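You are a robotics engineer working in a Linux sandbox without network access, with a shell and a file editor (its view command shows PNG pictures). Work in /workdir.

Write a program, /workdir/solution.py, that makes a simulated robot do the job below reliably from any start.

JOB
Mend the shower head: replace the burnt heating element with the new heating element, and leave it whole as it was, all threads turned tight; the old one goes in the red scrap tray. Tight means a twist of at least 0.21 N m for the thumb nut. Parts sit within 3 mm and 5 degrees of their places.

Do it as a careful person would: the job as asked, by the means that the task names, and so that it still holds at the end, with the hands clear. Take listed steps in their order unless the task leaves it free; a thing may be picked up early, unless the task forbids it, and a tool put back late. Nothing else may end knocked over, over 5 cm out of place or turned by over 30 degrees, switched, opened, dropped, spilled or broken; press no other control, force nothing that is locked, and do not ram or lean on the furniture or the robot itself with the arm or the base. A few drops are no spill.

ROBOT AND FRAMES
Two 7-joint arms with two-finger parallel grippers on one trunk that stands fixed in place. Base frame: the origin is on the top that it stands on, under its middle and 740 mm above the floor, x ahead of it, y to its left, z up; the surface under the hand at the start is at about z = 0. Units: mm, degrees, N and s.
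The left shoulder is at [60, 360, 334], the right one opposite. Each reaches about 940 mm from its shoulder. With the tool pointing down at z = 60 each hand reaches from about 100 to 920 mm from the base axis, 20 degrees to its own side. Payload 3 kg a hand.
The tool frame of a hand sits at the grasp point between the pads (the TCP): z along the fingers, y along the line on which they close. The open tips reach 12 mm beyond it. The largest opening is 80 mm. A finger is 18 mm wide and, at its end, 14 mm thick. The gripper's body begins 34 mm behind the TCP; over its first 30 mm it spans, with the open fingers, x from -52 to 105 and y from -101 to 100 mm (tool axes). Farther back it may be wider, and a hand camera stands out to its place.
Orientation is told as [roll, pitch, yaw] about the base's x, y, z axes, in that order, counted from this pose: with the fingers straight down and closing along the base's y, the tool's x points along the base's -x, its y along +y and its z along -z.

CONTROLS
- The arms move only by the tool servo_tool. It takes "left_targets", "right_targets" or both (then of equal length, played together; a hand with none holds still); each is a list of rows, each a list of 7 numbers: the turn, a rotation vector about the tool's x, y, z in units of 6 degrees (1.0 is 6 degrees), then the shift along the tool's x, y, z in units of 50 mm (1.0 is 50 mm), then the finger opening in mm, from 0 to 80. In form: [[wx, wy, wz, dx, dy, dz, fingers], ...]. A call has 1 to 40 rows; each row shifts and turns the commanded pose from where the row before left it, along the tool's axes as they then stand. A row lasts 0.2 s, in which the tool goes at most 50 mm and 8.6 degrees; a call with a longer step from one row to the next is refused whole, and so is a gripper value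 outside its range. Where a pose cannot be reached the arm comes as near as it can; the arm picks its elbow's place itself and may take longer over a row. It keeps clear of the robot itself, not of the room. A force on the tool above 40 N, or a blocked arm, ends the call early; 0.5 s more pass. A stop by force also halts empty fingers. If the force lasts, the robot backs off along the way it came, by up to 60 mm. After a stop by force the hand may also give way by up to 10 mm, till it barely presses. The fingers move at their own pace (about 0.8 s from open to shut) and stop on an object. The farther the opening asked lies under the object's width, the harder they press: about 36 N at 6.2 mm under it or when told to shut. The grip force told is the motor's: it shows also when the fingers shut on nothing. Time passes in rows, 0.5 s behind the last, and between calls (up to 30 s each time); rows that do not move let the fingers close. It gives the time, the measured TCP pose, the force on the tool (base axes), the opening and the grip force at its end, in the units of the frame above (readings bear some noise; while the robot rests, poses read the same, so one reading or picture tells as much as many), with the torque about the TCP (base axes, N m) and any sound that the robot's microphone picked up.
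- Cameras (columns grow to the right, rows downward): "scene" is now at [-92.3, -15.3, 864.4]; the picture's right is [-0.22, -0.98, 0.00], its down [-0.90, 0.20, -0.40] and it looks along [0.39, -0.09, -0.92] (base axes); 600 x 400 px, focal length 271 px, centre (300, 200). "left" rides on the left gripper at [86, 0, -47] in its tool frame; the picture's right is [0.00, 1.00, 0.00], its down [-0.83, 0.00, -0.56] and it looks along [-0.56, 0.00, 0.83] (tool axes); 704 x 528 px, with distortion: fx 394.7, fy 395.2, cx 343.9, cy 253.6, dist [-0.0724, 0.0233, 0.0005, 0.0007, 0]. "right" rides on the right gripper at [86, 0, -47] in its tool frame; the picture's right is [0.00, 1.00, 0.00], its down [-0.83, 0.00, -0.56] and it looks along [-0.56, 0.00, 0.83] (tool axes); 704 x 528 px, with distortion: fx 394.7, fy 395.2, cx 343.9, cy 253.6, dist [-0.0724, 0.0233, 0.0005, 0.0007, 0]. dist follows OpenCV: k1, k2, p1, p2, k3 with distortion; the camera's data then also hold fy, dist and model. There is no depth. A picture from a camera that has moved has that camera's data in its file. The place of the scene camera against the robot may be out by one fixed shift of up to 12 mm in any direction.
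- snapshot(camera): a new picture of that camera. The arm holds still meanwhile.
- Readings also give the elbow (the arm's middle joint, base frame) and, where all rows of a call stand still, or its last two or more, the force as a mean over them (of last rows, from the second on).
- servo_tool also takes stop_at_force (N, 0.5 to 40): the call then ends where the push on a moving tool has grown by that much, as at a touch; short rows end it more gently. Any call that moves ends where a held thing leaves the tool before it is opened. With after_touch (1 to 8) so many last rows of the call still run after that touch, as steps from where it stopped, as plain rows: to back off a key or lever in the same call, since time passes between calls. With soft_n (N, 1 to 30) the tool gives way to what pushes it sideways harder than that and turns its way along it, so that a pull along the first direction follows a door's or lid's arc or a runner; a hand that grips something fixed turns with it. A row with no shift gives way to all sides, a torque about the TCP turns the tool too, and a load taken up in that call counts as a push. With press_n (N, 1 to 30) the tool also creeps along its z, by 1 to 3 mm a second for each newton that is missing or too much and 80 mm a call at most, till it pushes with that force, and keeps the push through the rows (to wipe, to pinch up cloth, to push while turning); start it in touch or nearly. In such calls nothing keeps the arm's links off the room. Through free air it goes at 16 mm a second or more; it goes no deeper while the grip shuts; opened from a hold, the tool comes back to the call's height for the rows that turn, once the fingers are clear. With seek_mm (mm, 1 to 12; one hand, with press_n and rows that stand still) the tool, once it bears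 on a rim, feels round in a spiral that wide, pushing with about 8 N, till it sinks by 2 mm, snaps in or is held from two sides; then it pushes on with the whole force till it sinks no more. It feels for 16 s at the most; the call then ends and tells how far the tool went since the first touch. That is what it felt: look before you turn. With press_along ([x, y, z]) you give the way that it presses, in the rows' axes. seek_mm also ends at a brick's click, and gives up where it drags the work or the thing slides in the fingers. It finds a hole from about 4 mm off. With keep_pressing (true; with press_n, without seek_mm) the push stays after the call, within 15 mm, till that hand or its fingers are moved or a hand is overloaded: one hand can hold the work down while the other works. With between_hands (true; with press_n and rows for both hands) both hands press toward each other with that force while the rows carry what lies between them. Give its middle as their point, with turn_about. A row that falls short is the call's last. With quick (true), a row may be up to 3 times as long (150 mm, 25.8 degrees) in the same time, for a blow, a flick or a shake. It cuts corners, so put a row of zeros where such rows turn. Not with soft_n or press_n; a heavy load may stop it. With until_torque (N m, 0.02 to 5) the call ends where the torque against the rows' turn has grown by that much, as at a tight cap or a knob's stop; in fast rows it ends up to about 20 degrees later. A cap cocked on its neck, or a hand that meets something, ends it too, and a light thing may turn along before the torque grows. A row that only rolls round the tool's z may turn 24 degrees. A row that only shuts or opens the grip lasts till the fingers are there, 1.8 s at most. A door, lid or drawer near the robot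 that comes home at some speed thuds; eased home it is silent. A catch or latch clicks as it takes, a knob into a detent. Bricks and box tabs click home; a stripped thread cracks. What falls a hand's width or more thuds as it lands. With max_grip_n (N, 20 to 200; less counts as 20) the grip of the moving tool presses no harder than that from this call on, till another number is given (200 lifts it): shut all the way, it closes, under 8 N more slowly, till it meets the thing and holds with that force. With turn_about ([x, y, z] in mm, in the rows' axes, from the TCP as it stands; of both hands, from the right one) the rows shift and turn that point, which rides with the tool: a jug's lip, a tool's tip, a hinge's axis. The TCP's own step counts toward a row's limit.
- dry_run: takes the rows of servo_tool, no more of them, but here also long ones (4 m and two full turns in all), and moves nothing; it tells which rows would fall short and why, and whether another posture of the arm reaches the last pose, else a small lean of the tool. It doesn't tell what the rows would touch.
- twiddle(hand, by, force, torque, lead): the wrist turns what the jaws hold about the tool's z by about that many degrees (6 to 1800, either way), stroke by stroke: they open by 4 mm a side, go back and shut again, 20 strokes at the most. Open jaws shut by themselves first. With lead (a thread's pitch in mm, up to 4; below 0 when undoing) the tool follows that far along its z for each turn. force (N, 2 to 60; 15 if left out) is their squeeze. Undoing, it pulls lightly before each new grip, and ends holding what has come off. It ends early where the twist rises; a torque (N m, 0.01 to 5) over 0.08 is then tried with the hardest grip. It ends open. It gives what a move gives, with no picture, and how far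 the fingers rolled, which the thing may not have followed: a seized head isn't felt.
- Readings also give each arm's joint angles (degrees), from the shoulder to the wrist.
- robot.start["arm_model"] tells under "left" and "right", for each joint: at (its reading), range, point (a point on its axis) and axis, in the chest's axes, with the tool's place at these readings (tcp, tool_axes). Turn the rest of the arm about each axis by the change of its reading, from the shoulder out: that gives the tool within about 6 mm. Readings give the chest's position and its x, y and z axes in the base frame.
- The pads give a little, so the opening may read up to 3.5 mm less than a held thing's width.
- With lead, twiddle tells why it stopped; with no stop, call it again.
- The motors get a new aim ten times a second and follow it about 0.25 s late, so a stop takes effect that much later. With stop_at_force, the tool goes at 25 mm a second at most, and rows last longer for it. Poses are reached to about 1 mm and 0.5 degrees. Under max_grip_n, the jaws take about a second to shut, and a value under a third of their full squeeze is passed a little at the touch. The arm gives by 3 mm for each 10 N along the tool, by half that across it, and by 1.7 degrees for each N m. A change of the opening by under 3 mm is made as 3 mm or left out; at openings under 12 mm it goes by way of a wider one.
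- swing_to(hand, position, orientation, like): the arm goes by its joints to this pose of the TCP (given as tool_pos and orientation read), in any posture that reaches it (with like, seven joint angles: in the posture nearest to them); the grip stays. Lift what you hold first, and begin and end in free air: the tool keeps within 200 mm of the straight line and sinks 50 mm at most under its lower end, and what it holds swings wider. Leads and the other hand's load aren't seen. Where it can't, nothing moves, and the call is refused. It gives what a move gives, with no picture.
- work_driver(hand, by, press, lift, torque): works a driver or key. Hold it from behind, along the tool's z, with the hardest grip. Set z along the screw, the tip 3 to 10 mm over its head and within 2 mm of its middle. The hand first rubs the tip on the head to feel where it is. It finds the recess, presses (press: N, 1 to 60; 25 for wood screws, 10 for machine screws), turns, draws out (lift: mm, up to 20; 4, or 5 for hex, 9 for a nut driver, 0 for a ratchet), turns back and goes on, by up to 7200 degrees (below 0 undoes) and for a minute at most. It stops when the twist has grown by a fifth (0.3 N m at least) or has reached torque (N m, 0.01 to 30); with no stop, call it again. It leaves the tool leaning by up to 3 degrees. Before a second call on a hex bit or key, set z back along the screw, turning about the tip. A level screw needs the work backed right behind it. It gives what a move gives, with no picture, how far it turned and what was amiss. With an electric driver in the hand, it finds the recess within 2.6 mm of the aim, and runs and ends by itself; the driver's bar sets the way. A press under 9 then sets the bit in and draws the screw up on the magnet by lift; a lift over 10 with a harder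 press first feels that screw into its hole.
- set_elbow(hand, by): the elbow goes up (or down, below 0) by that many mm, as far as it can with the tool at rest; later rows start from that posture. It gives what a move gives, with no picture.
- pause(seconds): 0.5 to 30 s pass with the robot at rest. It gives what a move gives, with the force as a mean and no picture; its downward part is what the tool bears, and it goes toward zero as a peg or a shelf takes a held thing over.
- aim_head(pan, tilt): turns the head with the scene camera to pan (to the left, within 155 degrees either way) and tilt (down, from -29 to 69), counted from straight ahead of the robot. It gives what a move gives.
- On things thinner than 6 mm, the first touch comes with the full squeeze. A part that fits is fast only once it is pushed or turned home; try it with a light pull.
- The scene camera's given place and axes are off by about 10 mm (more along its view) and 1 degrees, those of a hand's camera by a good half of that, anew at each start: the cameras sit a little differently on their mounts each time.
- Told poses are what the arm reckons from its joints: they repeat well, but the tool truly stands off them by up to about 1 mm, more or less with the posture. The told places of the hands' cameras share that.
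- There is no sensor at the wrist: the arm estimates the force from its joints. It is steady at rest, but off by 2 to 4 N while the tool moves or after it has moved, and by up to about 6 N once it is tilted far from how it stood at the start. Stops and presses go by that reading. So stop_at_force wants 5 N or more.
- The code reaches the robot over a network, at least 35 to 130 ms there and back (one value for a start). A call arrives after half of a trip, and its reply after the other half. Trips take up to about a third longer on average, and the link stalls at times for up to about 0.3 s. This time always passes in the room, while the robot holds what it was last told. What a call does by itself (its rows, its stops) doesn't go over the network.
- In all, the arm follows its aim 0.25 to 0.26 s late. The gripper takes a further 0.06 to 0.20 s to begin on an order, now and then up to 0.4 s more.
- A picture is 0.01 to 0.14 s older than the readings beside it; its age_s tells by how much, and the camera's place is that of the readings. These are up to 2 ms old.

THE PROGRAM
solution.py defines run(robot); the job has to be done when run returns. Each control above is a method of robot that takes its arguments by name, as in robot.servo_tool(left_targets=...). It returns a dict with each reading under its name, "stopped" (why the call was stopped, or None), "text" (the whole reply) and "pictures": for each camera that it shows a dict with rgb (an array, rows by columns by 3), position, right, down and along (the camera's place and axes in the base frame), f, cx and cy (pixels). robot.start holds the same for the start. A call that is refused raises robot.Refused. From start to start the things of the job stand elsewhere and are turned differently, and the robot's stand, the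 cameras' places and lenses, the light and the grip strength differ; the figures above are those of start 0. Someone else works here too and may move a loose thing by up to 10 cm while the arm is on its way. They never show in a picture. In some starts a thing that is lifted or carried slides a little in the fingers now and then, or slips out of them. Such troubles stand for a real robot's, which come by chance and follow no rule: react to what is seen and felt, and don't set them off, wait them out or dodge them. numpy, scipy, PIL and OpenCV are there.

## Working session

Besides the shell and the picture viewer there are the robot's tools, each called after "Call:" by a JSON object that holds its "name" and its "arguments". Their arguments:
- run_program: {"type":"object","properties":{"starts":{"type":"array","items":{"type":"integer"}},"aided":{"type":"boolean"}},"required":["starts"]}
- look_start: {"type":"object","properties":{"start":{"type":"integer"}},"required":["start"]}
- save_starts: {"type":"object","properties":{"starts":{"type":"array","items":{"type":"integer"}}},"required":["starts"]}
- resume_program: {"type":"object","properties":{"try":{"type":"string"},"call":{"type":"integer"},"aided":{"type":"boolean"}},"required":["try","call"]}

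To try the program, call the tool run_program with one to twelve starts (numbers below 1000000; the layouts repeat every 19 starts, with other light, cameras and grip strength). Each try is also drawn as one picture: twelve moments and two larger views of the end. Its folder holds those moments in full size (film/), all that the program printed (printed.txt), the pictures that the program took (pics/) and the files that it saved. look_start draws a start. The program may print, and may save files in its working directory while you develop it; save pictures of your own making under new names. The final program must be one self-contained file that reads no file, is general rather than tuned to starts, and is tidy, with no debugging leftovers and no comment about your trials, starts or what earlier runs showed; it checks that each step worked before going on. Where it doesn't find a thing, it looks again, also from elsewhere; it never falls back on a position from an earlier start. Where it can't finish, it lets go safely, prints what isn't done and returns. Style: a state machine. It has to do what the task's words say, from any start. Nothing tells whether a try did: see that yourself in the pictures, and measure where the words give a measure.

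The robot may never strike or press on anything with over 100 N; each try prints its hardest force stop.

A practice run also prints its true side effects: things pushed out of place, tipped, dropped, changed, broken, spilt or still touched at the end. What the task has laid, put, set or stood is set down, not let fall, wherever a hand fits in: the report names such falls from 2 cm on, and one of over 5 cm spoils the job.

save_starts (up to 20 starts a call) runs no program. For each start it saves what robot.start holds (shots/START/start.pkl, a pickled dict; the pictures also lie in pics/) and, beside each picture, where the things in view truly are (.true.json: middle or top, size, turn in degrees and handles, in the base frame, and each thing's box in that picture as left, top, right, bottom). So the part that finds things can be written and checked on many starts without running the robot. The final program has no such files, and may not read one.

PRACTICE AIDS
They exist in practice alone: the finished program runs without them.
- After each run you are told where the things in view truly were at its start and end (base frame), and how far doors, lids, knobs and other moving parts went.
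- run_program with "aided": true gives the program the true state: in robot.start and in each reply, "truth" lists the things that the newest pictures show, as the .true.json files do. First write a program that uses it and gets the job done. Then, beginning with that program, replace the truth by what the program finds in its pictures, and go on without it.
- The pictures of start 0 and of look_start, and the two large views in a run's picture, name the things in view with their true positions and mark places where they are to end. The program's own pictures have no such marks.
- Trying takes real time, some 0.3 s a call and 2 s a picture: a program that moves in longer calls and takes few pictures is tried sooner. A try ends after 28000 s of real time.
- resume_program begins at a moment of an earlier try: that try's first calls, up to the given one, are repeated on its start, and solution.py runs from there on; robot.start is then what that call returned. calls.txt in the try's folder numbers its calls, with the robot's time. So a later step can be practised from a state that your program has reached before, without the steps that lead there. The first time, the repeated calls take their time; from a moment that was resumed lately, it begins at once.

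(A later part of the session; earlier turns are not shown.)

```bash
cd /workdir; cat src/c_room.py src/d_arm.py
```

```text
# --------------------------------------------------------------------------- room for the hand

def box_points(*spans):
    """Points on the faces of a box with these spans along x, y and z."""
    ticks = [np.linspace(low, high, math.ceil((high - low) / 15) + 1) for low, high in spans]
    points = np.stack(np.meshgrid(*ticks), -1).reshape(-1, 3)
    return points[np.any((points == np.min(spans, axis=1)) | (points == np.max(spans, axis=1)), axis=1)]


WRIST = np.array([0.0, 0.0, -207.0])   # where the last two joints meet, in the tool's frame
GRIPPER = np.vstack([box_points((-21, 21), (-101, 101), (-126, -34)),   # body
                     box_points((-31, 31), (-50, 50), (-126, -85)),     # its thicker middle
                     box_points((-52, -30), (-20, 20), (-85, -45)),     # box on its back
                     box_points((70, 105), (-22, 22), (-80, -38)),      # camera
                     *(55 * circle(12) - depth * UP for depth in (130, 160, 190, 220, 250, 275))])
BULGE = np.vstack([90 * circle(16) - 15 * UP, 65 * circle(12) - 40 * UP, 35 * circle(8) - 62 * UP])   # round a joint


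def least_height(tilt):
    """The height of the grasp point at which the tips of tilted fingers just clear a surface."""
    return 12 * math.cos(math.radians(tilt)) + 9 * abs(math.sin(math.radians(tilt))) + 0.6


def hand_points(at, axes, opening, shoulder):
    """Points on the hand, the wrist and the low end of the forearm, for arrays of tool places and axes."""
    finger = np.vstack([box_points((-9, 9), (opening / 2, opening / 2 + 14), (-8, 12)),
                        box_points((-9, 9), (opening / 2 + 8, opening / 2 + 26), (-34, -20))])
    rigid = at[:, None] + np.vstack([GRIPPER, finger, finger * [1, -1, 1]]) @ axes.transpose(0, 2, 1)
    wrist, along = at + axes @ WRIST, axes[:, :, 2]
    forearm = (0.8 * shoulder + 0.2 * wrist) * [1, 1, 0] + 640 * UP - wrist
    joint = wrist + 88 * unit(forearm - along * np.sum(forearm * along, axis=1, keepdims=True))
    housing = joint + 60 * np.sign(shoulder[1]) * unit(np.cross(forearm, along))   # it stands out on the inner side
    bulges = [housing, *(joint + up * unit(forearm) for up in (0, 50, 100))]
    return np.concatenate([rigid, *(middle[:, None] + BULGE for middle in bulges)], axis=1)


def widened(heights, beside, above):
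    """A height map with a margin beside and above all that stands on the bench."""
    return cv2.dilate(heights + np.float32(above) * (heights > 0), disc(beside / Bench.CELL))


class Bench:
    """How high the fixed things stand on the bench, on a grid, and where its mat lies bare."""
    CELL = 4.0
    GRID = level_grid(np.array([320.0, 0, 0]), 480, 800, CELL)

    def __init__(self, view, head, loose, shoulders):
        """From a scene picture; `loose` lists (place, radius) of the things that will be tracked apart."""
        bare = view.shows(['mat'], self.GRID) > 0.5
        for at, radius in loose:
            bare |= self.distance(at) < radius + 25
        bare = cv2.morphologyEx(bare.astype(np.uint8), cv2.MORPH_CLOSE, disc(1))
        _, patch, sizes, _ = cv2.connectedComponentsWithStats(cv2.morphologyEx(bare, cv2.MORPH_OPEN, disc(2)))
        bare = (patch > 0) & (sizes[patch, 4] > 1500)
        # The furniture begins where the mat ends; gaps between its legs and the head's outline do not count.
        ahead = self.GRID[..., 0]
        front = np.maximum(np.max(ahead * bare, axis=0), head[0] + 110).astype(np.float32)[None]
        front = cv2.morphologyEx(front, cv2.MORPH_OPEN, np.ones((1, 41), np.uint8))
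        depth = ahead - cv2.morphologyEx(front, cv2.MORPH_CLOSE, np.ones((1, 15), np.uint8)) + 8
        # The shelves rise at once; the pale leaflet leans back.
        pale = np.sum(view.shows(['pale'], self.GRID) * (np.abs(depth - 40) < 20), axis=0, keepdims=True) > 4
        leaflet = cv2.erode(cv2.morphologyEx(pale.astype(np.uint8), cv2.MORPH_CLOSE, disc(2)), disc(15))
        rise = np.minimum(np.where(leaflet, 1.45 * depth, 120 + 1.1 * depth), 275)
        axis = np.linspace(BOWL_RADIUS + PIPE_RADIUS, PIPE_LENGTH, 8)[:, None] * [1, 0, 0] + head
        pipe = np.maximum(PIPE_TOP * np.any([self.distance(point) < PIPE_RADIUS for point in axis], axis=0),
                          FLANGE_TOP * (self.distance(axis[-1]) < FLANGE_RADIUS))
        self.furniture = np.where(depth > 0, rise, pipe).astype(np.float32)
        # The arms keep clear of the robot's mast and of each other's feet by themselves; it is only tight there.
        self.robot = np.float32(900) * (self.distance(np.zeros(3)) < 90)
        for shoulder in shoulders:
            self.robot[self.distance(shoulder) < 125] = 400
        free = bare & (self.furniture + self.robot == 0)
        self.elbow_room = self.CELL * cv2.distanceTransform(free.astype(np.uint8), cv2.DIST_L2, 5)
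        self.open = (cv2.dilate(free.astype(np.uint8), disc(8)) > 0) & (self.furniture + self.robot == 0)

    def distance(self, point):
        return np.hypot(self.GRID[..., 0] - point[0], self.GRID[..., 1] - point[1])

    def read(self, values, points):
        cells = np.round((points[..., :2] - self.GRID[0, 0, :2]) / self.CELL).astype(int)
        return values[np.clip(cells[..., 0], 0, values.shape[0] - 1), np.clip(cells[..., 1], 0, values.shape[1] - 1)]

    def is_open(self, point):
        """Whether a loose part can be there."""
        return self.read(self.open, point)

    def skyline(self, posts, tray, level, margin):
        """The least height for the hand, with three growing margins, among what stands higher than `level`:
        the furniture, the tray and posts given as (place, radius, top)."""
        heights = self.furniture
        for at, radius, top in posts:
            heights = np.maximum(heights, np.float32(top) * (self.distance(at) < radius + 1))
        if tray is not None:
            over = np.all(np.abs(tray.inverse()(self.GRID)[..., :2]) < np.array(TRAY_SIZE) / 2, axis=2)
            heights = np.maximum(heights, np.float32(TRAY_RIM) * over)
        heights = heights * (heights > level + 1)
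        return widened(heights, margin, 0.7 * margin), widened(heights, 14, 7), widened(heights, 26, 12)

    def crowding(self, skyline, points):
        """For each set of hand points: 0 with room to spare, more in a narrow place, infinite where it touches."""
        touches, *tight = (np.any(points[..., 2] < self.read(heights, points) + 0.5, axis=-1)
                           for heights in (*skyline, self.robot))
        return np.where(touches, np.inf, np.sum(tight, axis=0))

    def headroom(self, skyline, points):
        """How far these points must be raised to pass over everything."""
        return np.max(self.read(skyline[-1], points) - points[..., 2])


# --------------------------------------------------------------------------- the arms

FINGERS_DOWN = np.diag([-1.0, 1.0, -1.0])
TRAVEL = 225.0   # an empty hand crosses the bench at this height
REST_POSTURE = [0, -40, 0, 126, 0, 94, 0]   # joint angles with the elbow straight back
STROKE = 270.0   # degrees that the wrist rolls in one stroke on the nut


class Dropped(Exception):
    """The part has left the fingers."""


class Blocked(Exception):
    """A move could not be made."""


class OutOfReach(Blocked):
    """The arm came only near the pose."""


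def tool_axes(angles):
    """The tool's axes for [roll, pitch, yaw], or for an array of them."""
    return Rotation.from_euler('xyz', angles, degrees=True).as_matrix() @ FINGERS_DOWN


def wrapped(angle):
    return (angle + 180) % 360 - 180


def at_height(pose, height):
    return Pose(np.append(pose.at[:2], height), pose.axes)


class Arm:
    """One arm with its gripper and its camera."""

    def __init__(self, robot, side):
        self.robot, self.side = robot, side
        model = robot.start['arm_model'][side]
        self.shoulder = np.array(robot.start['chest position']) + model['point'][1]
        self.reply = robot.start
        self.aim = self.pose          # the commanded pose, from which rows count
        self.opening = 80.0
        self.holding = None           # the width of what is in the fingers
        self.snapped = False          # a snap has been heard since the fingers last shut
        self.mount = np.zeros(6)      # its camera's mounting error
        self.head = None              # the head's axis as this arm sees it
        self.resting = False

    def reads(self, name):
        return np.array(self.reply[f'{self.side}_{name}'], float)

    @property
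    def pose(self):
        return Pose(self.reads('tool_pos'), tool_axes(self.reads('orientation')))

    @property
    def gap(self):
        return float(self.reads('finger_gap'))

    def look(self):
        return View(self.robot.snapshot(camera=self.side)['pictures'][self.side], self.mount)

    def bearing(self, at):
        """The yaw of the line from the shoulder to a point."""
        return np.degrees(np.arctan2(at[..., 1] - self.shoulder[1], at[..., 0] - self.shoulder[0]))

    def stance(self, at, tilt=0.0, swivel=0.0):
        """The tool at a point, tilted with the fingers back toward the shoulder, and swivelled from there."""
        return Pose(np.array(at, float), tool_axes([0, tilt, self.bearing(at) + swivel]))

    def polar(self, pose):
        """A pose as distance and bearing from the shoulder, height, roll, tilt and swivel."""
        roll, tilt, yaw = Rotation.from_matrix(pose.axes @ FINGERS_DOWN).as_euler('xyz', degrees=True)
        bearing = self.bearing(pose.at)
        return np.array([math.dist(pose.at[:2], self.shoulder[:2]), bearing, pose.at[2], roll, tilt,
                         wrapped(yaw - bearing)])

    def between(self, start, end, shares):
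        """Poses on the way between two; the way bends round the shoulder, which keeps it in reach."""
        first = self.polar(start)
        way = first + np.outer(shares, self.polar(end) - first)
        distance, bearing, height, roll, tilt, swivel = way.T
        places = np.column_stack([self.shoulder[0] + distance * np.cos(np.radians(bearing)),
                                  self.shoulder[1] + distance * np.sin(np.radians(bearing)), height])
        return [Pose(*pose) for pose in zip(places, tool_axes(np.column_stack([roll, tilt, bearing + swivel])))]

    def rows(self, poses, start=None):
        steps = [before.inverse() @ after for before, after in zip([start or self.aim, *poses], poses)]
        return [[*map(float, rotation_vector(step.axes) / 6), *map(float, step.at / 50), self.opening]
                for step in steps]

    def route(self, stops, pace):
        """Poses through the stops, at most `pace` mm and 8 degrees apart, easing in and out of each."""
        poses = []
        for start, end in zip([self.aim, *stops], stops):
            fine = np.array(self.rows(self.between(start, end, np.linspace(0.1, 1, 10)), start))
            count = 10 * max(np.linalg.norm(fine[:, :3], axis=1).max() * 6 / 8,
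                             np.linalg.norm(fine[:, 3:6], axis=1).max() * 50 / pace)
            weights = np.array([0.3, 0.7, *[1.0] * max(0, math.ceil(count - 2)), 0.7, 0.3] if count > 0.3 else [1.0])
            poses += self.between(start, end, np.cumsum(weights) / weights.sum())
        return poses

    def can_reach(self, *stops):
        poses = []
        for start, end in zip([self.aim, *stops], stops):
            _, bearing, _, _, _, swivel = np.abs(self.polar(end) - self.polar(start))
            count = 2 + int(max(bearing / 12, swivel / 40))
            poses += self.between(start, end, np.arange(1, count + 1) / count)
        try:
            return 'every row is in reach' in self.robot.dry_run(**{f'{self.side}_targets': self.rows(poses)})['text']
        except self.robot.Refused:
            return False

    def send(self, rows, **options):
        """Play rows; True if they all ran. A stop that was not asked for is raised."""
        self.resting = False
        for first in range(0, len(rows), 40):
            batch = rows[first:first + 40]
            self.reply = self.robot.servo_tool(**{f'{self.side}_targets': batch}, **options)
            for row in np.array(batch, float):
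                self.aim = self.aim @ Pose(50 * row[3:6], turn(6 * row[:3]))
            self.snapped |= any('heard' in line and 'snap' in line for line in self.reply['text'].splitlines())
            short = 'out of reach' in self.reply['text']
            if self.reply['stopped'] or short or 'press_n' in options:
                self.aim = self.pose
            if self.holding and self.gap < 0.75 * self.holding:
                self.holding = None
                raise Dropped()
            if self.reply['stopped'] and not options:
                raise Blocked(self.reply['stopped'])
            if 'leant on' in self.reply['text'] and 'stop_at_force' in options:
                raise Blocked('the arm touches something')
            if short:
                raise OutOfReach('a pose is out of reach')
            if self.reply['stopped']:
                return False
        return True

    def slide(self, *stops, pace):
        """Move without feeling for a touch."""
        self.send(self.rows(self.route(stops, pace)))

    def go(self, *stops, pace=45.0):
        """Move to a pose in free air."""
        self.slide(*stops, pace=pace)
        # Rows count from the aim, so keep it true: a small drift is mostly friction, a large one is the aim's error.
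        drift = self.aim.inverse() @ self.pose
        share = 1 - 0.7 / max(1.0, np.linalg.norm(drift.at))
        self.aim = self.aim @ Pose(share * drift.at, turn(0.3 * rotation_vector(drift.axes)))

    def go_any(self, *ways):
        """Go through the first of these lists of stops that is in reach, if any is."""
        stops = next((stops for stops in ways if self.can_reach(*stops)), None)
        if stops:
            with suppress(OutOfReach):   # near enough will do
                self.go(*stops)
        return stops is not None

    def feel(self, goal, force=6.0, step=2.0):
        """Move in short steps till something is touched; returns how far short of the goal that was."""
        start, way = self.aim, goal.at - self.aim.at
        count = math.ceil(np.linalg.norm(way) / step + 1e-6)
        self.send(self.rows(self.between(start, goal, np.arange(1, count + 1) / count)), stop_at_force=force)
        if "on the row's line" in self.reply['text']:   # a touch leaves the aim on its way, as far as the tool got
            self.aim, = self.between(start, goal, [(self.pose.at - start.at) @ way / (way @ way)])
        return math.dist(self.aim.at, goal.at)

    def push(self, *forces):
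        """Press down from a touch with one force after another, till a snap is heard; then ease off."""
        touch = self.pose
        for force in forces:
            if not self.snapped:
                self.slide(touch.shifted(UP), pace=3)
                self.feel(touch.shifted(-14 * UP), force=force, step=0.7)
        self.slide(self.pose, pace=4)

    def seek(self, width):
        """Press down and feel round for the hole."""
        self.send([[0, 0, 0, 0, 0, 0, self.opening]] * 3, press_n=8, seek_mm=width,
                  press_along=[float(x) for x in -UP @ self.aim.axes])

    def roll(self, angle, sink=0.0, step=24.0, **options):
        """Roll about the tool's z while sinking along it; True if nothing ended the roll early."""
        count = math.ceil(abs(angle) / step)
        return self.send([[0, 0, angle / count / 6, 0, 0, sink / count / 50, self.opening]] * count, **options)

    def grip(self, *widths, force=200):
        """Shut the fingers on something within these widths."""
        self.opening, self.snapped = 0.0, False
        self.send(self.rows([self.aim]), max_grip_n=force)
        if not min(widths) - 8 < self.gap < max(widths) + 2.5:
            raise Blocked(f'the fingers shut to {self.gap:.0f} mm')
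        self.holding = self.gap

    def open(self, opening):
        self.holding, self.opening = None, float(opening)
        self.send(self.rows([self.aim]))

    def rest(self):
        """Up in front of its own shoulder, clear of the bench and of the other arm."""
        if self.resting:
            return
        aside = self.stance(self.shoulder * LEVEL + [320, 0, 540])
        if self.aim.at[2] < TRAVEL - 10:
            above, swivel = at_height(self.aim, TRAVEL), self.polar(self.aim)[5]
            self.go_any([above], *([self.stance(above.at, tilt, swivel)] for tilt in (0, -25, 45)),
                        [at_height(self.aim, 150)])
        self.opening = 80.0
        self.go_any([aside], [at_height(self.aim, 400), aside], [at_height(self.aim, 300)])
        self.reply = self.robot.swing_to(hand=self.side, position=aside.at.tolist(), orientation=[0, 0, 0],
                                         like=REST_POSTURE)
        self.aim, self.resting = aside, True
```

```bash
cd /workdir; cat src/e_plan.py
```

```text
# --------------------------------------------------------------------------- what is where, and how to move it

TILTS = (0.0, 18.0, 32.0, SLANT, -15.0, -25.0)   # the hand's tilts on the bench, in the order of preference
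RIGHTING = ((-25.0, 50.0), (50.0, -25.0))        # changes of tilt that tip a part on to its next face
MARGINS = (6.0, 0.0)                             # mm beside the hand; the second is the last resort
HANDY, AWKWARD = 100.0, 300.0                    # costs of a grasp, beyond its distance from the head


class Place(Enum):
    BENCH = auto()
    TRAY = auto()
    ROD = auto()
    PERCH = auto()   # on top of another part


@dataclass
class Grip:
    """How the hand holds a part."""
    part: Part
    first: float        # the hand's tilt at the grasp
    last: float         # and at the release
    skew: float = 0.0   # degrees from closing across a lying part; at 90 the fingers close on its ends
    sweep: int = 0      # 1 or -1: they open wide to that side, and sweep the part in as they shut

    @property
    def widths(self):
        """The part's width between the fingers, and the widths to which they may turn it."""
        sides = self.part.width, self.part.height
        width = np.abs(turn(self.skew * UP)[0, :2]) @ sides
        return (width, *sides) if self.skew else (width,)

    @property
    def opening(self):
        return 80.0 if self.sweep else min(80.0, self.widths[0] + 17)

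    @property
    def aside(self):
        """How far the tool stands off the part along its y."""
        return self.sweep * (self.opening - self.widths[0] - 12) / 2

    def held(self, grasp, pose):
        """The pose in the tool's frame of a part that is taken from that pose."""
        return upright(0, self.aside) @ grasp.inverse() @ pose

    def point(self, pose):
        """Where the fingers take the part: high enough for their tips to clear what it rests on."""
        part = self.part
        if stands(pose):
            point = pose(part.hold * UP)
        elif self.skew == 90:
            point = pose(part.middle) + (part.radius - 8) * UP
        else:
            point = pose((part.hold + 3) * UP) if part.wide else pose(part.middle) + 5 * UP
        return point + max(0, part.bottom(pose) + least_height(self.first) - point[2]) * UP

    def yaws(self, pose):
        """The yaws for taking a leaning part, such that the change of tilt raises its top; None where any will do."""
        if not 45 < pose.lean < 170:
            return None
        heading = math.degrees(math.atan2(pose.axes[1, 2], pose.axes[0, 2])) + self.skew
        if self.part.reversible or self.first == self.last:
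            return [heading, heading + 180]
        return [heading + 180 * (self.last > self.first)]


@dataclass
class Move:
    """One part's way from where it is to a goal. `grasp` and `release` are the tool's poses."""
    grip: Grip
    goal: Place
    arm: Arm
    grasp: Pose
    release: Pose
    in_hand: Pose   # the part's pose in the tool's frame
    cost: float

    @property
    def part(self):
        return self.grip.part

    @property
    def held(self):
        """The part's pose while it is in the hand."""
        return self.arm.pose @ self.in_hand

    @property
    def put(self):
        """The part's pose when it is let go."""
        return self.release @ self.in_hand


def stands(pose):
    return pose.lean < 45


def lies(pose):
    return 45 <= pose.lean < 135


def settled(part, pose, level):
    """The resting pose on that level into which the part tips from this pose."""
    top = pose.axes[:, 2] * (-1 if part.reversible and pose.lean > 90 else 1)
    lean = min(part.leans, key=lambda lean: abs(lean - math.degrees(math.acos(np.clip(top[2], -1, 1)))))
    return part.resting(pose(part.middle) * LEVEL + level * UP, lean, math.degrees(math.atan2(top[1], top[0])))


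def alike(tool, other, apart):
    """Whether two tool poses put both ends of the gripper's body within that many mm of each other."""
    ends = [[0, -100, -80], [0, 100, -80]]
    return np.linalg.norm(tool(ends) - other(ends), axis=1).max() < apart


def distinct(stances, apart, most):
    """The first few of these (cost, tool pose) that are not alike."""
    chosen = []
    for cost, tool in stances:
        if not any(alike(tool, other, apart) for _, other in chosen):
            chosen.append((cost, tool))
        if len(chosen) == most:
            break
    return chosen


class World:
    """The things of the job, as last seen."""

    def __init__(self, arms, bench, head, tray):
        self.arms, self.bench, self.head, self.tray = arms, bench, head, tray
        self.mended = (ELEMENT, CORE, FILTER, SPRAY, NUT, CAP)   # what belongs on the rod, from the bottom up
        self.stack = (BURNT, *self.mended[1:])                   # what is seated on it
        self.loose = {}                                          # the poses of the other parts
        self.trail = {}                                          # the pose at which each was last seen or held
        self.ring_askew = False                                  # if so, it has to be fitted on its own
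        self.margin = MARGINS[0]

    def note(self, seen):
        """Take in the sighting of a loose part."""
        if seen.part is CORE and self.ring_askew:
            seen = replace(seen, part=RING, pose=seen.pose @ ON_CHAMBER)
        if seen.part in (CHAMBER, RING) and CORE in self.mended:
            self.forget(CORE)
            self.mended = (ELEMENT, CHAMBER, RING, *self.mended[2:])
            self.loose[CHAMBER] = upright(*seen.pose.at[:2])
        self.loose[seen.part] = self.trail[seen.part] = self.way_up(seen.part, seen.pose)

    def way_up(self, part, pose):
        """No picture shows which end of a symmetric part is its top: that follows from its last pose."""
        if part.reversible or not part.symmetric or part not in self.trail:
            return pose
        last = self.trail[part]
        top = last.axes[:, 2]
        if lies(pose) and not lies(last):   # it has toppled, so its upper end points away from where it came down
            top = top[2] * (pose(part.middle) - last(part.middle)) * LEVEL
        return part.overturned(pose) if pose.axes[:, 2] @ top < -0.3 else pose

    def forget(self, part):
        self.stack = tuple(other for other in self.stack if other is not part)
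        self.loose.pop(part, None)

    def missing(self):
        return [part for part in (BURNT, *self.mended) if part not in self.stack and part not in self.loose]

    def pose_of(self, part):
        return upright(*self.head[:2], part.seat) if part in self.stack else self.loose[part]

    def on_rod(self, at):
        return math.dist(at[:2], self.head[:2]) < 12

    def place_of(self, at):
        """The place of something that rests on that point."""
        if self.on_rod(at):
            return Place.ROD
        if at[2] > TRAY_RIM:
            return Place.PERCH
        inside = np.all(np.abs(self.tray.inverse()(at)[:2]) < np.array(TRAY_SIZE) / 2)
        return Place.TRAY if inside else Place.BENCH

    def find(self, view, part, head, around, reach):
        """Sightings of the part near a point: on the bench, in the tray, on another part or on the rod."""
        levels = [(around * LEVEL, reach)]
        if part is RING:
            levels.append((around * LEVEL + CHAMBER.height * UP, reach))
        if math.dist(around[:2], head[:2]) < reach:
            yield from sightings_on_rod(view, part, head)
            levels += [(head + (SPRAY.seat + NOZZLE_LEVEL) * UP, SPRAY.radius)] * (SPRAY in self.stack)
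        others = [(pose(other.middle), other.radius) for other, pose in self.loose.items() if other is not part]
        for middle, radius in levels:
            spots = [spot - part.middle for spot in colour_spots(view, part, middle + part.middle, radius)]
            for spot in [spot for spot in spots if self.can_lie_at(spot, others)][:3]:
                yield from sightings_at(view, part, spot + TRAY_FLOOR * UP * (self.place_of(spot) is Place.TRAY))

    def find_any_form(self, view, part, head, around, reach):
        """As find; but a fall can part the chamber from its ring, or leave the ring askew on top of it."""
        yield from self.find(view, part, head, around, reach)
        if part is CORE:
            yield from self.find(view, CHAMBER, head, around, reach)
            for seen in self.find(view, RING, head, around, reach):
                if self.place_of(RING.foot(seen.pose)) is Place.PERCH:
                    yield seen.doubted(0.35)   # it shows as well where it sits true

    def can_lie_at(self, spot, others):
        if self.place_of(spot) is Place.PERCH:
            return math.dist(spot[:2], self.head[:2]) > NUT.radius + 5
        taken = any(math.dist(spot[:2], at[:2]) < radius for at, radius in [*others, (self.head, BOWL_RADIUS)])
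        return self.bench.is_open(spot) and not taken

    def stripped(self):
        """A copy in which the taking apart is over."""
        later = copy(self)
        if BURNT in self.stack:
            later.stack = ()
        return later

    def next_to_fit(self):
        return next((part for part in self.mended if part not in self.stack), None)

    def tasks(self):
        """(part, goal) for what can be done next, the most pressing first. None is left when the job is done."""
        def home(part):
            return Place.TRAY if part is BURNT else Place.BENCH

        places = {part: self.place_of(part.foot(pose)) for part, pose in self.loose.items()}
        stranded = [(part, home(part)) for part in places if places[part] in (Place.ROD, Place.PERCH)]
        if stranded:
            return [max(stranded, key=lambda task: self.loose[task[0]].at[2])]   # the uppermost
        tasks = [(part, home(part)) for part, pose in self.loose.items()
                 if places[part] is not home(part) or not (stands(pose) or part is BURNT)]
        if BURNT in self.stack:
            if self.awkwardness(ELEMENT, self.loose[ELEMENT], self.stripped().skyline(ELEMENT)) > AWKWARD:
                tasks.append((ELEMENT, Place.BENCH))   # set it ready while there is still room
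            return [*tasks, (self.stack[-1], home(self.stack[-1]))]
        part = self.next_to_fit()
        if part is None:
            return tasks
        if part not in dict(tasks):
            tasks.append((part, Place.ROD))
        near = sorted(self.loose, key=lambda other: math.dist(self.loose[other].at, self.loose[part].at))
        return tasks + [(other, Place.BENCH) for other in near[1:] if other is not BURNT
                        and math.dist(self.loose[other].at, self.loose[part].at) < other.radius + 130]

    def posts(self, but):
        """The loose parts as (place, radius, top)."""
        return [(pose(part.middle), np.linalg.norm((pose(part.corners) - pose(part.middle)) * LEVEL, axis=1).max(),
                 pose(part.corners)[:, 2].max()) for part, pose in self.loose.items() if part is not but]

    def skyline(self, part, place=Place.BENCH):
        """What the hand must keep clear of while it has this part at that place."""
        posts = self.posts(but=part)
        if place is not Place.ROD:
            posts += [(self.head, BOWL_RADIUS, BOWL_RIM), (self.head, 8, ROD_TOP)]
            posts += [(self.head, radius, other.seat + height) for other in self.stack if other is not part
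                      for radius, height in other.profile[2:]]
        level = part.bottom(self.loose[part]) if place is Place.PERCH else 0
        return self.bench.skyline(posts, None if place is Place.TRAY else self.tray, level, self.margin)

    def stances(self, arm, grip, skyline, points, tilt, yaws=None, aside=0.0):
        """(cost, tool pose) for the tool at any of these points and yaws, the cheapest first."""
        if yaws is None:
            swivels = np.tile(np.arange(-135.0, 136, 15 if len(points) > 1 else 5), (len(points), 1))
        else:
            swivels = wrapped(np.array(yaws) - arm.bearing(points)[:, None])
        at, swivels = np.repeat(points, swivels.shape[1], axis=0), swivels.ravel()
        axes = tool_axes(np.column_stack([0 * swivels, tilt + 0 * swivels, arm.bearing(at) + swivels]))
        at = at + aside * axes[:, :, 1]
        stretch = np.linalg.norm((at + axes @ WRIST - arm.shoulder) * LEVEL, axis=1)
        cost = 0.6 * np.abs(swivels) + 3 * np.maximum(np.abs(stretch - 540) - 150, 0)
        cost += np.linalg.norm((at - self.head) * LEVEL, axis=1)
        cost += 4 * np.maximum(220 - np.linalg.norm(at * LEVEL, axis=1), 0)   # the mast hinders the arms
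        within = (stretch > 230) & (stretch < 760) & (np.linalg.norm((at - arm.shoulder) * LEVEL, axis=1) > 170)
        order = [index for index in np.argsort(cost) if within[index] and abs(swivels[index]) < 150]
        stances = []
        for first in range(0, len(order), 200):
            some = order[first:first + 200]
            crowding = self.bench.crowding(skyline, hand_points(at[some], axes[some], grip.opening, arm.shoulder))
            stances += [(cost[i] + 150 * c, Pose(at[i], axes[i])) for i, c in zip(some, crowding) if c < np.inf]
            if np.sum(crowding == 0) > 60:
                break
        return sorted(stances, key=lambda stance: stance[0])

    def grasps(self, arm, grip, skyline, pose):
        """Stances for taking the part at that pose."""
        return self.stances(arm, grip, skyline, grip.point(pose)[None], grip.first, grip.yaws(pose), grip.aside)

    def claim(self, part, feet, place=Place.BENCH):
        """Points that the part and the hand will take up at the best of these feet."""
        skyline, grip = self.skyline(part, place), Grip(part, part.tilt, part.tilt)
        ways = [(cost, arm, tool) for arm in self.arms
                for cost, tool in self.stances(arm, grip, skyline, feet + part.hold * UP, part.tilt)[:1]]
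        if not ways:
            return np.empty((0, 3))
        _, arm, tool = min(ways, key=lambda way: way[0])
        hand = hand_points(tool.at[None], tool.axes[None], grip.opening, arm.shoulder)[0]
        return np.vstack([hand, tool.at * LEVEL, tool.at * LEVEL + (part.radius + 10) * circle(12)])

    def free_places(self, part, claimed):
        """Bare places on the mat where the part stands clear of all that is there now and of the claimed points."""
        feet = level_grid(BENCH_MIDDLE, 200, 720, 20).reshape(-1, 3)
        feet = feet[self.bench.read(self.bench.elbow_room, feet) > part.radius + 22]
        others = [(self.head, 95), (self.tray.at, 60), *(post[:2] for post in self.posts(but=None)),
                  *((point, -10) for point in claimed[claimed[:, 2] < part.height + 15])]
        for at, radius in others:
            feet = feet[np.linalg.norm((feet - at) * LEVEL, axis=1) > radius + part.radius + 45]
        return feet

    def parking_places(self, part):
        """Free places for the part: first those that leave room for the parts that are to be moved after it,
        which are harder to place, and then all."""
        later, claimed = self.stripped(), [np.empty((0, 3))]
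        waiting = later.next_to_fit()
        if waiting in self.loose and waiting is not part:
            claimed.append(later.claim(waiting, self.loose[waiting].at[None]))
        for other in self.stack if BURNT in self.stack else ():
            if other is BURNT and part is not BURNT:
                claimed.append(later.claim(BURNT, self.tray(TRAY_FLOOR * UP)[None], Place.TRAY))
            elif other is not part:
                claimed.append(later.claim(other, later.free_places(other, np.vstack(claimed))))
            later.stack += (other,)
        counts = sorted({len(claimed), len(claimed[:2]), 1}, reverse=True)
        return [self.free_places(part, np.vstack(claimed[:count])) for count in counts]

    def feet_at(self, part, goal):
        if goal is Place.BENCH:
            return self.parking_places(part)
        return [(self.head + part.seat * UP if goal is Place.ROD else self.tray(TRAY_FLOOR * UP))[None]]

    def releases(self, arm, grip, skyline, feet, in_hand):
        """Stances that bring the held part to rest on any of these feet."""
        held = Pose(np.zeros(3), tool_axes([0, grip.last, 0])) @ in_hand
        height = max(-grip.part.bottom(held), least_height(grip.last))
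        return self.stances(arm, grip, skyline, feet + height * UP, grip.last)

    def grips(self, part, pose, goal):
        """The grips that bring the part from that pose to its goal, or nearer to standing."""
        if not stands(pose) and goal is not Place.TRAY:
            return [Grip(part, *tilts) for tilts in RIGHTING]
        at_rod = goal is Place.ROD or self.on_rod(pose.at)
        return [Grip(part, tilt, tilt) for tilt in ([part.tilt] if at_rod else TILTS)]

    def any_grips(self, part, pose):
        """The grips that just take the part elsewhere, the surest first."""
        last_resort = self.margin == MARGINS[-1]
        skews = (0,)
        if abs(pose.lean - 90) < 20:
            skews = (90,) if part.wide else (0, 90, *(30, -30, 60, -60) * last_resort)
        return [Grip(part, tilt, tilt, skew, sweep)
                for sweep, skew, tilt in product((0, *(1, -1) * last_resort), skews, TILTS)]

    def ways(self, part, pose, goal, grips, most):
        """Moves of the part from that pose to a goal with any of these grips, the best first."""
        here, there = self.skyline(part, self.place_of(part.foot(pose))), self.skyline(part, goal)
        for feet in self.feet_at(part, goal):
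            for grip in grips:
                moves = []
                for arm in self.arms:
                    grasps = distinct(self.grasps(arm, grip, here, pose), 20, 25)
                    if grasps:
                        releases = self.releases(arm, grip, there, feet, grip.held(grasps[0][1], pose))
                        moves += [Move(grip, goal, arm, grasp, release, grip.held(grasp, pose), first + second)
                                  for second, release in distinct(releases, 45, most) for first, grasp in grasps]
                yield from sorted(moves, key=lambda move: move.cost)

    def moves(self, part, goal):
        """Ways to bring the part to its goal; then ways to a place from which the hand can get on with it."""
        pose = self.pose_of(part)
        if stands(pose):
            pose = upright(*(pose(part.hold * UP) - part.hold * UP))
        elif part.wide and pose.lean > 135:
            return   # it lies on its hub
        if goal is not Place.BENCH or self.on_rod(pose.at):
            yield from self.ways(part, pose, goal, self.grips(part, pose, goal), 5)
        elif not stands(pose):
            yield from self.handy_ways(part, pose, self.grips(part, pose, goal))
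        if not self.on_rod(pose.at):
            yield from self.handy_ways(part, pose, self.any_grips(part, pose))

    def handy_ways(self, part, pose, grips):
        """Moves to a place on the bench from which the part can be taken again, the handy ones first."""
        skyline, second_best = self.skyline(part), []
        for move in self.ways(part, pose, Place.BENCH, grips, 20):
            cost = self.awkwardness(part, settled(part, move.put, 0), skyline)
            if move.grip.first != move.grip.last and math.dist(move.release(WRIST)[:2], self.head[:2]) < 230:
                cost += AWKWARD   # a change of tilt swings the elbow, so it needs room
            if cost < HANDY:
                yield move
            elif cost < np.inf:
                second_best.append((2 * cost + move.cost, move))
        yield from (move for _, move in sorted(second_best, key=lambda way: way[0]))

    def awkwardness(self, part, pose, skyline):
        """How hard it is for a hand to get on with the part from that pose."""
        grips = self.grips(part, pose, Place.TRAY if part is BURNT else Place.ROD)
        costs = [cost for arm in self.arms for grip in grips for cost, _ in self.grasps(arm, grip, skyline, pose)]
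        return min(costs, default=np.inf) - math.dist(pose.at[:2], self.head[:2])

    def escapes(self, move):
        """Ways to put down the part that is held on this move."""
        skyline = self.skyline(move.part)
        for feet in self.parking_places(move.part):
            for _, release in distinct(self.releases(move.arm, move.grip, skyline, feet, move.in_hand), 45, 10):
                yield replace(move, goal=Place.BENCH, release=release)

    def vantages(self, skyline, spot):
        """(arm, stops) that bring a hand's camera high over a spot or near it, the nearest first."""
        places = level_grid(spot * LEVEL + (TRAVEL + 25) * UP, 120, 120, 120).reshape(-1, 3)
        stances = [(math.dist(at[:2], spot[:2]) + abs(math.dist(at[:2], arm.shoulder[:2]) - 450) / 3, arm, at)
                   for arm in self.arms for at in places if math.dist(at[:2], arm.shoulder[:2]) > 250 and at[0] > 100]
        for _, arm, at in sorted(stances, key=lambda stance: stance[0]):
            yield arm, self.crossing(arm, skyline, arm.aim, arm.stance(at, 30))

    def crossing(self, arm, skyline, start, end, load=np.empty((0, 3))):
        """The poses between which the hand crosses from above `start` to above `end`, with points that it carries."""
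        height = min(start.at[2], end.at[2]) + 30 if len(load) else TRAVEL
        way = arm.between(at_height(start, height), at_height(end, height), np.linspace(0, 1, 30))
        at, axes = np.array([pose.at for pose in way]), np.array([pose.axes for pose in way])
        points = [hand_points(at, axes, 65, arm.shoulder), at[:, None] + load @ axes.transpose(0, 2, 1)]
        height += max(0, self.bench.headroom(skyline, np.concatenate(points, axis=1)))
        return [at_height(start, max(height, start.at[2])), at_height(end, max(height, end.at[2]))]

    def carrying(self, move, skyline, start):
        """The crossing of a move, from `start` on."""
        load = move.in_hand(np.vstack([move.part.corners, np.zeros(3)]))
        return self.crossing(move.arm, skyline, start, move.release, load)
```

```bash
cd /workdir; cat src/f_job.py
```

```text
# --------------------------------------------------------------------------- the job

HOVER = 75.0               # the hand looks at a part from this far above its grasp
RING_PLAY = 2.3            # mm off the chamber's axis at which the ring still finds the rod
NUT_GRIP = 28.0            # N; the jaws slip round the nut before they can harm its thread
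NUT_TWIST = TIGHT + 0.1    # N m, with a margin for the error of the reading
PATIENCE = 20              # moves and searches for one part, or setbacks in all, before the job is given up


class State(Enum):
    SURVEY = auto()
    CALIBRATE = auto()
    MAP = auto()
    LOOK_ROUND = auto()
    SEARCH = auto()
    CHOOSE = auto()
    APPROACH = auto()
    GRASP = auto()
    UNSCREW = auto()
    CARRY = auto()
    SET_DOWN = auto()
    CHECK_RING = auto()
    FIT = auto()
    SCREW = auto()
    PRESS = auto()
    LET_GO = auto()
    BACK_OFF = auto()
    FINISH = auto()
    GIVE_UP = auto()
    END = auto()


class Job:
    """The state machine. Each state is a method that returns the next state."""

    def __init__(self, robot):
        self.robot = robot
        self.arms = [Arm(robot, 'left'), Arm(robot, 'right')]
        self.scene_mount = np.zeros(6)
        self.rough_head = None
        self.world = None
        self.move = None            # the move under way
        self.barred = []            # (arm, tool pose) at which an arm has been blocked
        self.efforts = Counter()    # moves and searches for each part
        self.troubles = []

    def run(self):
        state = State.SURVEY
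        while state is not State.END:
            try:
                state = getattr(self, state.name.lower())()
            except Dropped:
                self.world.trail[self.move.part] = self.move.held
                state = self.setback('it slipped out of the fingers', State.BACK_OFF)
            except (Blocked, self.robot.Refused) as error:
                if self.move:
                    arm = self.move.arm
                    self.barred.append((arm, self.move.release if arm.holding else self.move.grasp))
                state = self.setback(error, State.BACK_OFF)

    def setback(self, what, then):
        self.troubles.append(f'{self.move.part.name}: {what}' if self.move else str(what))
        print(self.troubles[-1])
        return then if len(self.troubles) <= PATIENCE else State.GIVE_UP

    def rest(self):
        for arm in self.arms:
            arm.rest()

    def overview(self):
        """A picture of the whole bench, with the arms out of the way."""
        self.rest()
        return View(self.robot.snapshot(camera='scene')['pictures']['scene'], self.scene_mount)

    def survey(self):
        """Find the shower head."""
        self.scene_mount = np.zeros(6)
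        self.robot.aim_head(pan=(0, 20, -20)[len(self.troubles) % 3], tilt=65)
        self.rough_head = find_head(self.overview())
        if self.rough_head is None:
            return self.setback('the shower head is not to be seen', State.SURVEY)
        return State.CALIBRATE

    def calibrate(self):
        """Let each hand's camera measure the spray head from several sides."""
        for arm in self.arms:
            self.rest()
            arm.mount, arm.head, sightings = np.zeros(6), None, []
            guess = upright(*self.rough_head[:2], SPRAY.seat)
            for tilt, swivel in ((0, -125), (SLANT, -35), (SLANT, 35), (0, 125), (0, 60), (SLANT, 0), (0, -60)):
                stance = arm.stance(guess.at * LEVEL + (TRAVEL + 10) * UP, tilt, swivel)
                if len(sightings) < 4 and arm.can_reach(stance):
                    arm.go(stance)
                    view = arm.look()
                    found = find_nozzles(view, guess, 15 if sightings else 39)
                    if found:
                        sightings.append((view, *found))
                        guess = upright(*found[0].at[:2], SPRAY.seat)
            if len(sightings) >= 2:
                arm.mount, arm.head = calibrate(sightings)
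        if all(arm.head is None for arm in self.arms):
            return self.setback('the hands cannot make out the spray head', State.SURVEY)
        return State.MAP

    def map(self):
        """Find the tray, the new element and the free room on the bench."""
        arms = [arm for arm in self.arms if arm.head is not None]
        head = np.mean([arm.head for arm in arms], axis=0)
        view = self.overview()
        self.scene_mount[3:] = (head - self.rough_head) @ view.told.axes
        view.remount(self.scene_mount)
        tray = find_tray(view, BENCH_MIDDLE, 600)
        if tray is None:
            return self.setback('the scrap tray is not to be seen', State.SURVEY)
        element = find_standing(view, ELEMENT, 600)
        loose = [(tray.at, 70)] + ([(element.pose.at, ELEMENT.radius)] if element else [])
        self.world = World(arms, Bench(view, head, loose, [arm.shoulder for arm in self.arms]), head, tray)
        if element:
            self.world.note(element)
        return State.CHOOSE

    def look_round(self):
        """See whether the tray and the loose parts are still where they were."""
        self.move = None
        view, world = self.overview(), self.world
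        world.tray = find_tray(view, BENCH_MIDDLE, 600) or world.tray
        for part, pose in list(world.loose.items()):
            if is_bare(view, pose(part.middle), part.radius + 8):
                print(f'The {part.name} has been moved.')
                world.forget(part)
        return State.CHOOSE

    def search(self):
        """Look for a missing part with a hand's camera: where it last was, where the scene camera shows its
        colour, at the head, and then all over the bench."""
        world, part = self.world, self.world.missing()[0]
        self.efforts[part] += 1
        hints = [spot for spot in colour_spots(self.overview(), part, BENCH_MIDDLE + part.middle, 650)
                 if world.can_lie_at(spot, [post[:2] for post in world.posts(but=part)])]
        skyline = world.skyline(part)
        sweep = level_grid(BENCH_MIDDLE, 120, 480, 240).reshape(-1, 3)
        sightings = []
        for spot in [world.trail[part].at if part in world.trail else world.head, *hints[:2], world.head, *sweep]:
            arm = self.go_over(spot, skyline)
            if arm:
                sightings += world.find_any_form(arm.look(), part, arm.head, spot, 220)
            if best_of(sightings, SURE):
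                break
        seen = best_of(sightings)
        if seen is None:
            return self.setback(f'the {part.name} is not to be found', State.GIVE_UP)
        world.note(seen)
        return State.CHOOSE

    def go_over(self, spot, skyline):
        """Bring a hand's camera over a spot; returns its arm, or None if neither gets there."""
        for arm, stops in self.world.vantages(skyline, spot):
            for other in self.arms:
                if other is not arm:
                    other.rest()
            if arm.go_any(stops):
                return arm
        return None

    def choose(self):
        """Pick the next part, and an arm and a way for it."""
        self.move = None
        self.rest()
        world = self.world
        if max(self.efforts.values(), default=0) > PATIENCE:
            return self.setback(f'the {self.efforts.most_common(1)[0][0].name} does not go to its place', State.GIVE_UP)
        if world.missing():
            return State.SEARCH
        tasks = world.tasks()
        if not tasks:
            return State.FINISH
        for margin, (part, goal) in product(MARGINS, tasks):
            world.margin = margin
            self.move = self.first_in_reach(part, world.moves(part, goal))
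            if self.move:
                self.efforts[part] += 1
                return State.APPROACH
        then = State.LOOK_ROUND if self.barred else State.GIVE_UP
        self.barred = []
        return self.setback(f'no hand can get at the {tasks[0][0].name}', then)

    def first_in_reach(self, part, moves):
        """The first of these moves that the arm can make from where it is, or None."""
        world, barred = self.world, list(self.barred)
        skyline = world.skyline(part)
        for move in moves:
            arm = move.arm
            ends = [move.release] if arm.holding else [move.grasp, move.release]
            if any(other is arm and alike(end, tool, 15) for other, tool in barred for end in ends):
                continue
            there = [] if arm.holding else [*world.crossing(arm, skyline, arm.aim, move.grasp), move.grasp]
            onward = [*world.carrying(move, skyline, [arm.aim, *there][-1]), move.release]
            if arm.can_reach(*there, *onward, at_height(move.release, TRAVEL)):
                return move
            for end in ends:
                if not arm.can_reach(*world.crossing(arm, skyline, arm.aim, end), end):
                    barred.append((arm, end))
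                    break
        return None

    def see(self, arm, part, expected):
        """A sighting of the part at or near the pose expected, or None."""
        view = arm.look()
        there = sighting(view, part, expected, 9, (3, 3, 0, 0, 0, 10))
        seen = best_of([there, *self.world.find(view, part, arm.head, expected.at, 110)])
        if seen and part is CORE and stands(seen.pose) and not self.world.on_rod(seen.pose.at):
            self.world.ring_askew |= ring_offset(view, seen.pose) > RING_PLAY
        return seen

    def approach(self):
        """Go above the part and see where exactly it is."""
        move, world = self.move, self.world
        arm, part = move.arm, move.part
        arm.opening = move.grip.opening
        expected = world.pose_of(part)
        if part in world.stack:
            move.grasp = move.grasp.shifted(arm.head - world.head)
        hover = move.grasp.shifted(HOVER * UP)
        arm.go(*world.crossing(arm, world.skyline(part), arm.aim, hover), hover)
        if part in world.stack:
            return State.GRASP
        seen = self.see(arm, part, expected)
        if seen is None:
            world.forget(part)
            self.barred.append((arm, move.grasp))   # or it cannot be made out from this side
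            return self.setback('it is not where it was', State.LOOK_ROUND)
        world.note(seen)
        if part not in world.loose:   # it has become two parts
            return State.CHOOSE
        pose = world.loose[part]
        if part.reversible and pose.axes[:, 2] @ expected.axes[:, 2] < 0:
            pose = part.overturned(pose)
        swing = np.degrees(np.cross(expected.axes[:, 2], pose.axes[:, 2])) * UP
        grasp = Pose(move.grip.point(pose), turn(swing) @ move.grasp.axes) @ upright(0, move.grip.aside)
        if not alike(grasp, move.grasp, 8 if stands(pose) else 15) or pose.axes[:, 2] @ expected.axes[:, 2] < 0.97:
            return State.CHOOSE
        move.grasp = grasp
        return State.GRASP

    def grasp(self):
        arm, part, grasp = self.move.arm, self.move.part, self.move.grasp
        self.world.forget(part)
        if arm.feel(grasp.shifted(10 * UP), force=10, step=4) > 3 or arm.feel(grasp, force=10) > 3:
            raise Blocked('the fingers met something on the way down')
        arm.grip(*self.move.grip.widths)
        return State.UNSCREW if part is NUT and self.world.on_rod(grasp.at) else State.CARRY

    def regrip_nut(self, arm, swivel, force):
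        """Open, roll the wrist back to that swivel and take the nut again."""
        arm.open(NUT.width + 12)
        arm.roll(arm.polar(arm.aim)[5] - swivel)
        height = np.clip(arm.aim.at[2] - NUT.hold, NUT.seat + 1.5, THREAD_START) + NUT.hold   # tips off the spray head
        arm.go(arm.stance(arm.head * LEVEL + height * UP, 0, swivel))
        arm.grip(NUT.width, force=force)
        arm.head = arm.head + 0.3 * (arm.pose.at - arm.head) * LEVEL   # the nut draws the jaws to the true axis

    def unscrew(self):
        """Undo the nut stroke by stroke, till a light pull lifts it."""
        arm = self.move.arm
        for _ in range(16):
            self.regrip_nut(arm, -STROKE / 2, 200)
            arm.roll(-STROKE, sink=-THREAD_PITCH * STROKE / 360)
            if arm.aim.at[2] - NUT.hold > THREAD_START - 1:
                held = arm.aim
                if arm.feel(held.shifted(6 * UP), force=9) < 1:
                    return State.CARRY
                arm.slide(held, pace=4)
        raise Blocked('it does not come off its thread')

    def carry(self):
        """Lift the part clear and bring it over its goal."""
        move, arm = self.move, self.move.arm
        if move.goal is Place.ROD:
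            move.release = move.release.shifted(arm.head - self.world.head)
        arm.slide(arm.aim.shifted(12 * UP), pace=4)
        start = Pose(arm.aim.at, move.grasp.axes) if move.part is NUT and self.world.on_rod(arm.aim.at) else arm.aim
        above, over = self.world.carrying(move, self.world.skyline(move.part), start)
        arm.go(Pose(above.at, arm.aim.axes), above, pace=12 if move.part is CORE else 25)   # its ring lies loose
        arm.go(over, pace=15 if move.part is CORE else 35)
        if move.goal is not Place.ROD:
            return State.SET_DOWN
        return State.CHECK_RING if move.part is CORE else State.FIT

    def set_down(self):
        """Lower the part till it touches."""
        arm, release = self.move.arm, self.move.release
        if arm.feel(release.shifted(15 * UP), force=8, step=4) > 3:
            raise Blocked('something is in the way')
        arm.feel(release.shifted(-12 * UP))
        return State.LET_GO

    def check_ring(self):
        """See that the ring lies true on the chamber in the hand, as the rod would push it off otherwise."""
        arm = self.move.arm
        view, true = arm.look(), self.move.held @ ON_CHAMBER
        seen = best_of(sighting(view, RING, true.shifted(-slid * UP), 6, (3, 3, 3, 1, 1, 0)) for slid in (0, 5, 10))
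        if seen and math.dist(seen.pose.at[:2], true.at[:2]) < RING_PLAY:
            return State.FIT
        self.world.ring_askew = True
        return self.setback('the ring has shifted', State.BACK_OFF)

    def fit(self):
        """Thread the part on the rod and bring it down to its seat."""
        arm, part = self.move.arm, self.move.part
        seat = THREAD_START if part is NUT else part.seat
        home = self.move.release.shifted((seat - part.seat) * UP)
        clear = home.at[2] + ROD_TOP + 8 - seat
        arm.go(at_height(home, clear), pace=10)
        slack = 6.0
        for width in (4, 4, 4, 4, 7, 7):
            short = arm.feel(home.shifted(-8 * UP)) - 8
            if short < -4.5:
                if part is NUT:             # only upside down does it slide over the thread
                    self.move.in_hand = NUT.overturned(self.move.in_hand)
                elif self.world.stack:      # what should bear it is not there
                    self.world.forget(self.world.stack[-1])
                break
            if short < slack:
                return {NUT: State.SCREW, CAP: State.PRESS}.get(part, State.LET_GO)
            stuck = arm.pose.at[2]
            arm.seek(width)
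            if arm.pose.at[2] < stuck - 3:
                home, lift = home.shifted(0.7 * (arm.pose.at - home.at) * LEVEL), 2
            else:   # it is caught and needs a new run, or it has slid down in the fingers and is seated
                slack, lift = min(14, (ROD_TOP - seat) / 2), 20
            arm.slide(at_height(home, min(arm.pose.at[2] + lift, clear)), pace=4)
        arm.go(at_height(home, clear + 4), pace=10)
        raise Blocked('it does not take its place on the rod')

    def screw(self):
        """Run the nut down its thread, and tighten it."""
        arm, sink = self.move.arm, THREAD_PITCH * STROKE / 360
        for stroke in range(1, 17):
            self.regrip_nut(arm, STROKE / 2, NUT_GRIP)
            ran_on = arm.roll(STROKE, sink=sink, until_torque=0.35)
            if (not ran_on or stroke * sink > THREAD_START - NUT.seat) and self.tighten(arm):
                return State.LET_GO
        raise Blocked('it does not come tight')

    def tighten(self, arm):
        """Turn the nut in small steps. The twist reading is rough, so the nut counts as tight only if it also
        stands so fast that its lobes force the jaws apart."""
        self.regrip_nut(arm, 45, NUT_GRIP)
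        least_gap, most_twist = arm.gap, 0.0
        for _ in range(25):
            arm.roll(3)
            least_gap, most_twist = min(least_gap, arm.gap), max(most_twist, arm.reads('ft_torque')[2])
            if most_twist > NUT_TWIST and arm.gap > least_gap + 1.2:
                return True
        return False

    def press(self):
        """Press the cap till it snaps on: between the fingers and, as it can slide there, then with their tips."""
        arm = self.move.arm
        arm.push(16, 24, 33)
        if not arm.snapped:
            arm.open(self.move.grip.opening)
            arm.go(self.move.release.shifted(28 * UP), pace=10)
            arm.open(0)
            arm.feel(self.move.release.shifted(10 * UP))
            arm.push(24, 30, 36)
        if not arm.snapped:
            raise Blocked('it does not snap on')
        return State.LET_GO

    def let_go(self):
        """Open, rise, and see that the part is where it was put."""
        move, world = self.move, self.world
        arm, part = move.arm, move.part
        arm.open(move.grip.opening)
        arm.go(arm.aim.shifted(HOVER * UP), pace=20)
        level = {Place.ROD: part.seat, Place.TRAY: TRAY_FLOOR}.get(move.goal, 0)
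        expected = world.trail[part] = settled(part, move.put, level)
        seen = self.see(arm, part, expected)
        if seen is None:
            return self.setback('it is not where it was put', State.LOOK_ROUND)
        if move.goal is Place.ROD and math.dist(seen.pose.at, move.put.at) < 4 and seen.pose.lean < 5:
            world.stack += (part,)
        else:
            world.note(seen)
        return State.LOOK_ROUND

    def back_off(self):
        """After a mishap: take what the hand holds to a free place, or else let go where it is."""
        if self.world is None:
            return State.SURVEY
        move = self.move
        if move and move.arm.holding:
            threaded = self.world.on_rod(move.arm.pose.at) and move.held.at[2] < ROD_TOP
            escape = None if threaded else self.first_in_reach(move.part, self.world.escapes(move))
            if escape:
                self.move = escape
                return State.CARRY
        self.release()
        return State.LOOK_ROUND

    def release(self):
        """Lower what a hand holds till it rests on something, and open."""
        if self.move:
            arm = self.move.arm
            if arm.holding:
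                arm.feel(at_height(arm.aim, 10))
                self.world.trail[self.move.part] = self.move.held
            arm.open(self.move.grip.opening)

    def finish(self):
        print('The shower head is mended, and the burnt element lies in the scrap tray.')
        return State.END

    def give_up(self):
        for step in (self.release, self.rest):
            try:
                step()
            except (Dropped, Blocked, self.robot.Refused) as error:
                print(f'While letting go: {error}')
        print(f'Given up: {self.troubles[-1]}.')
        if self.world is None or BURNT in self.world.stack:
            print('Not done: the burnt element is still in the shower head.')
        if self.world:
            left_out = [part.name for part in self.world.mended if part not in self.world.stack]
            print('Not in the head:', ', '.join(left_out))
        return State.END


def run(robot):
    Job(robot).run()
```

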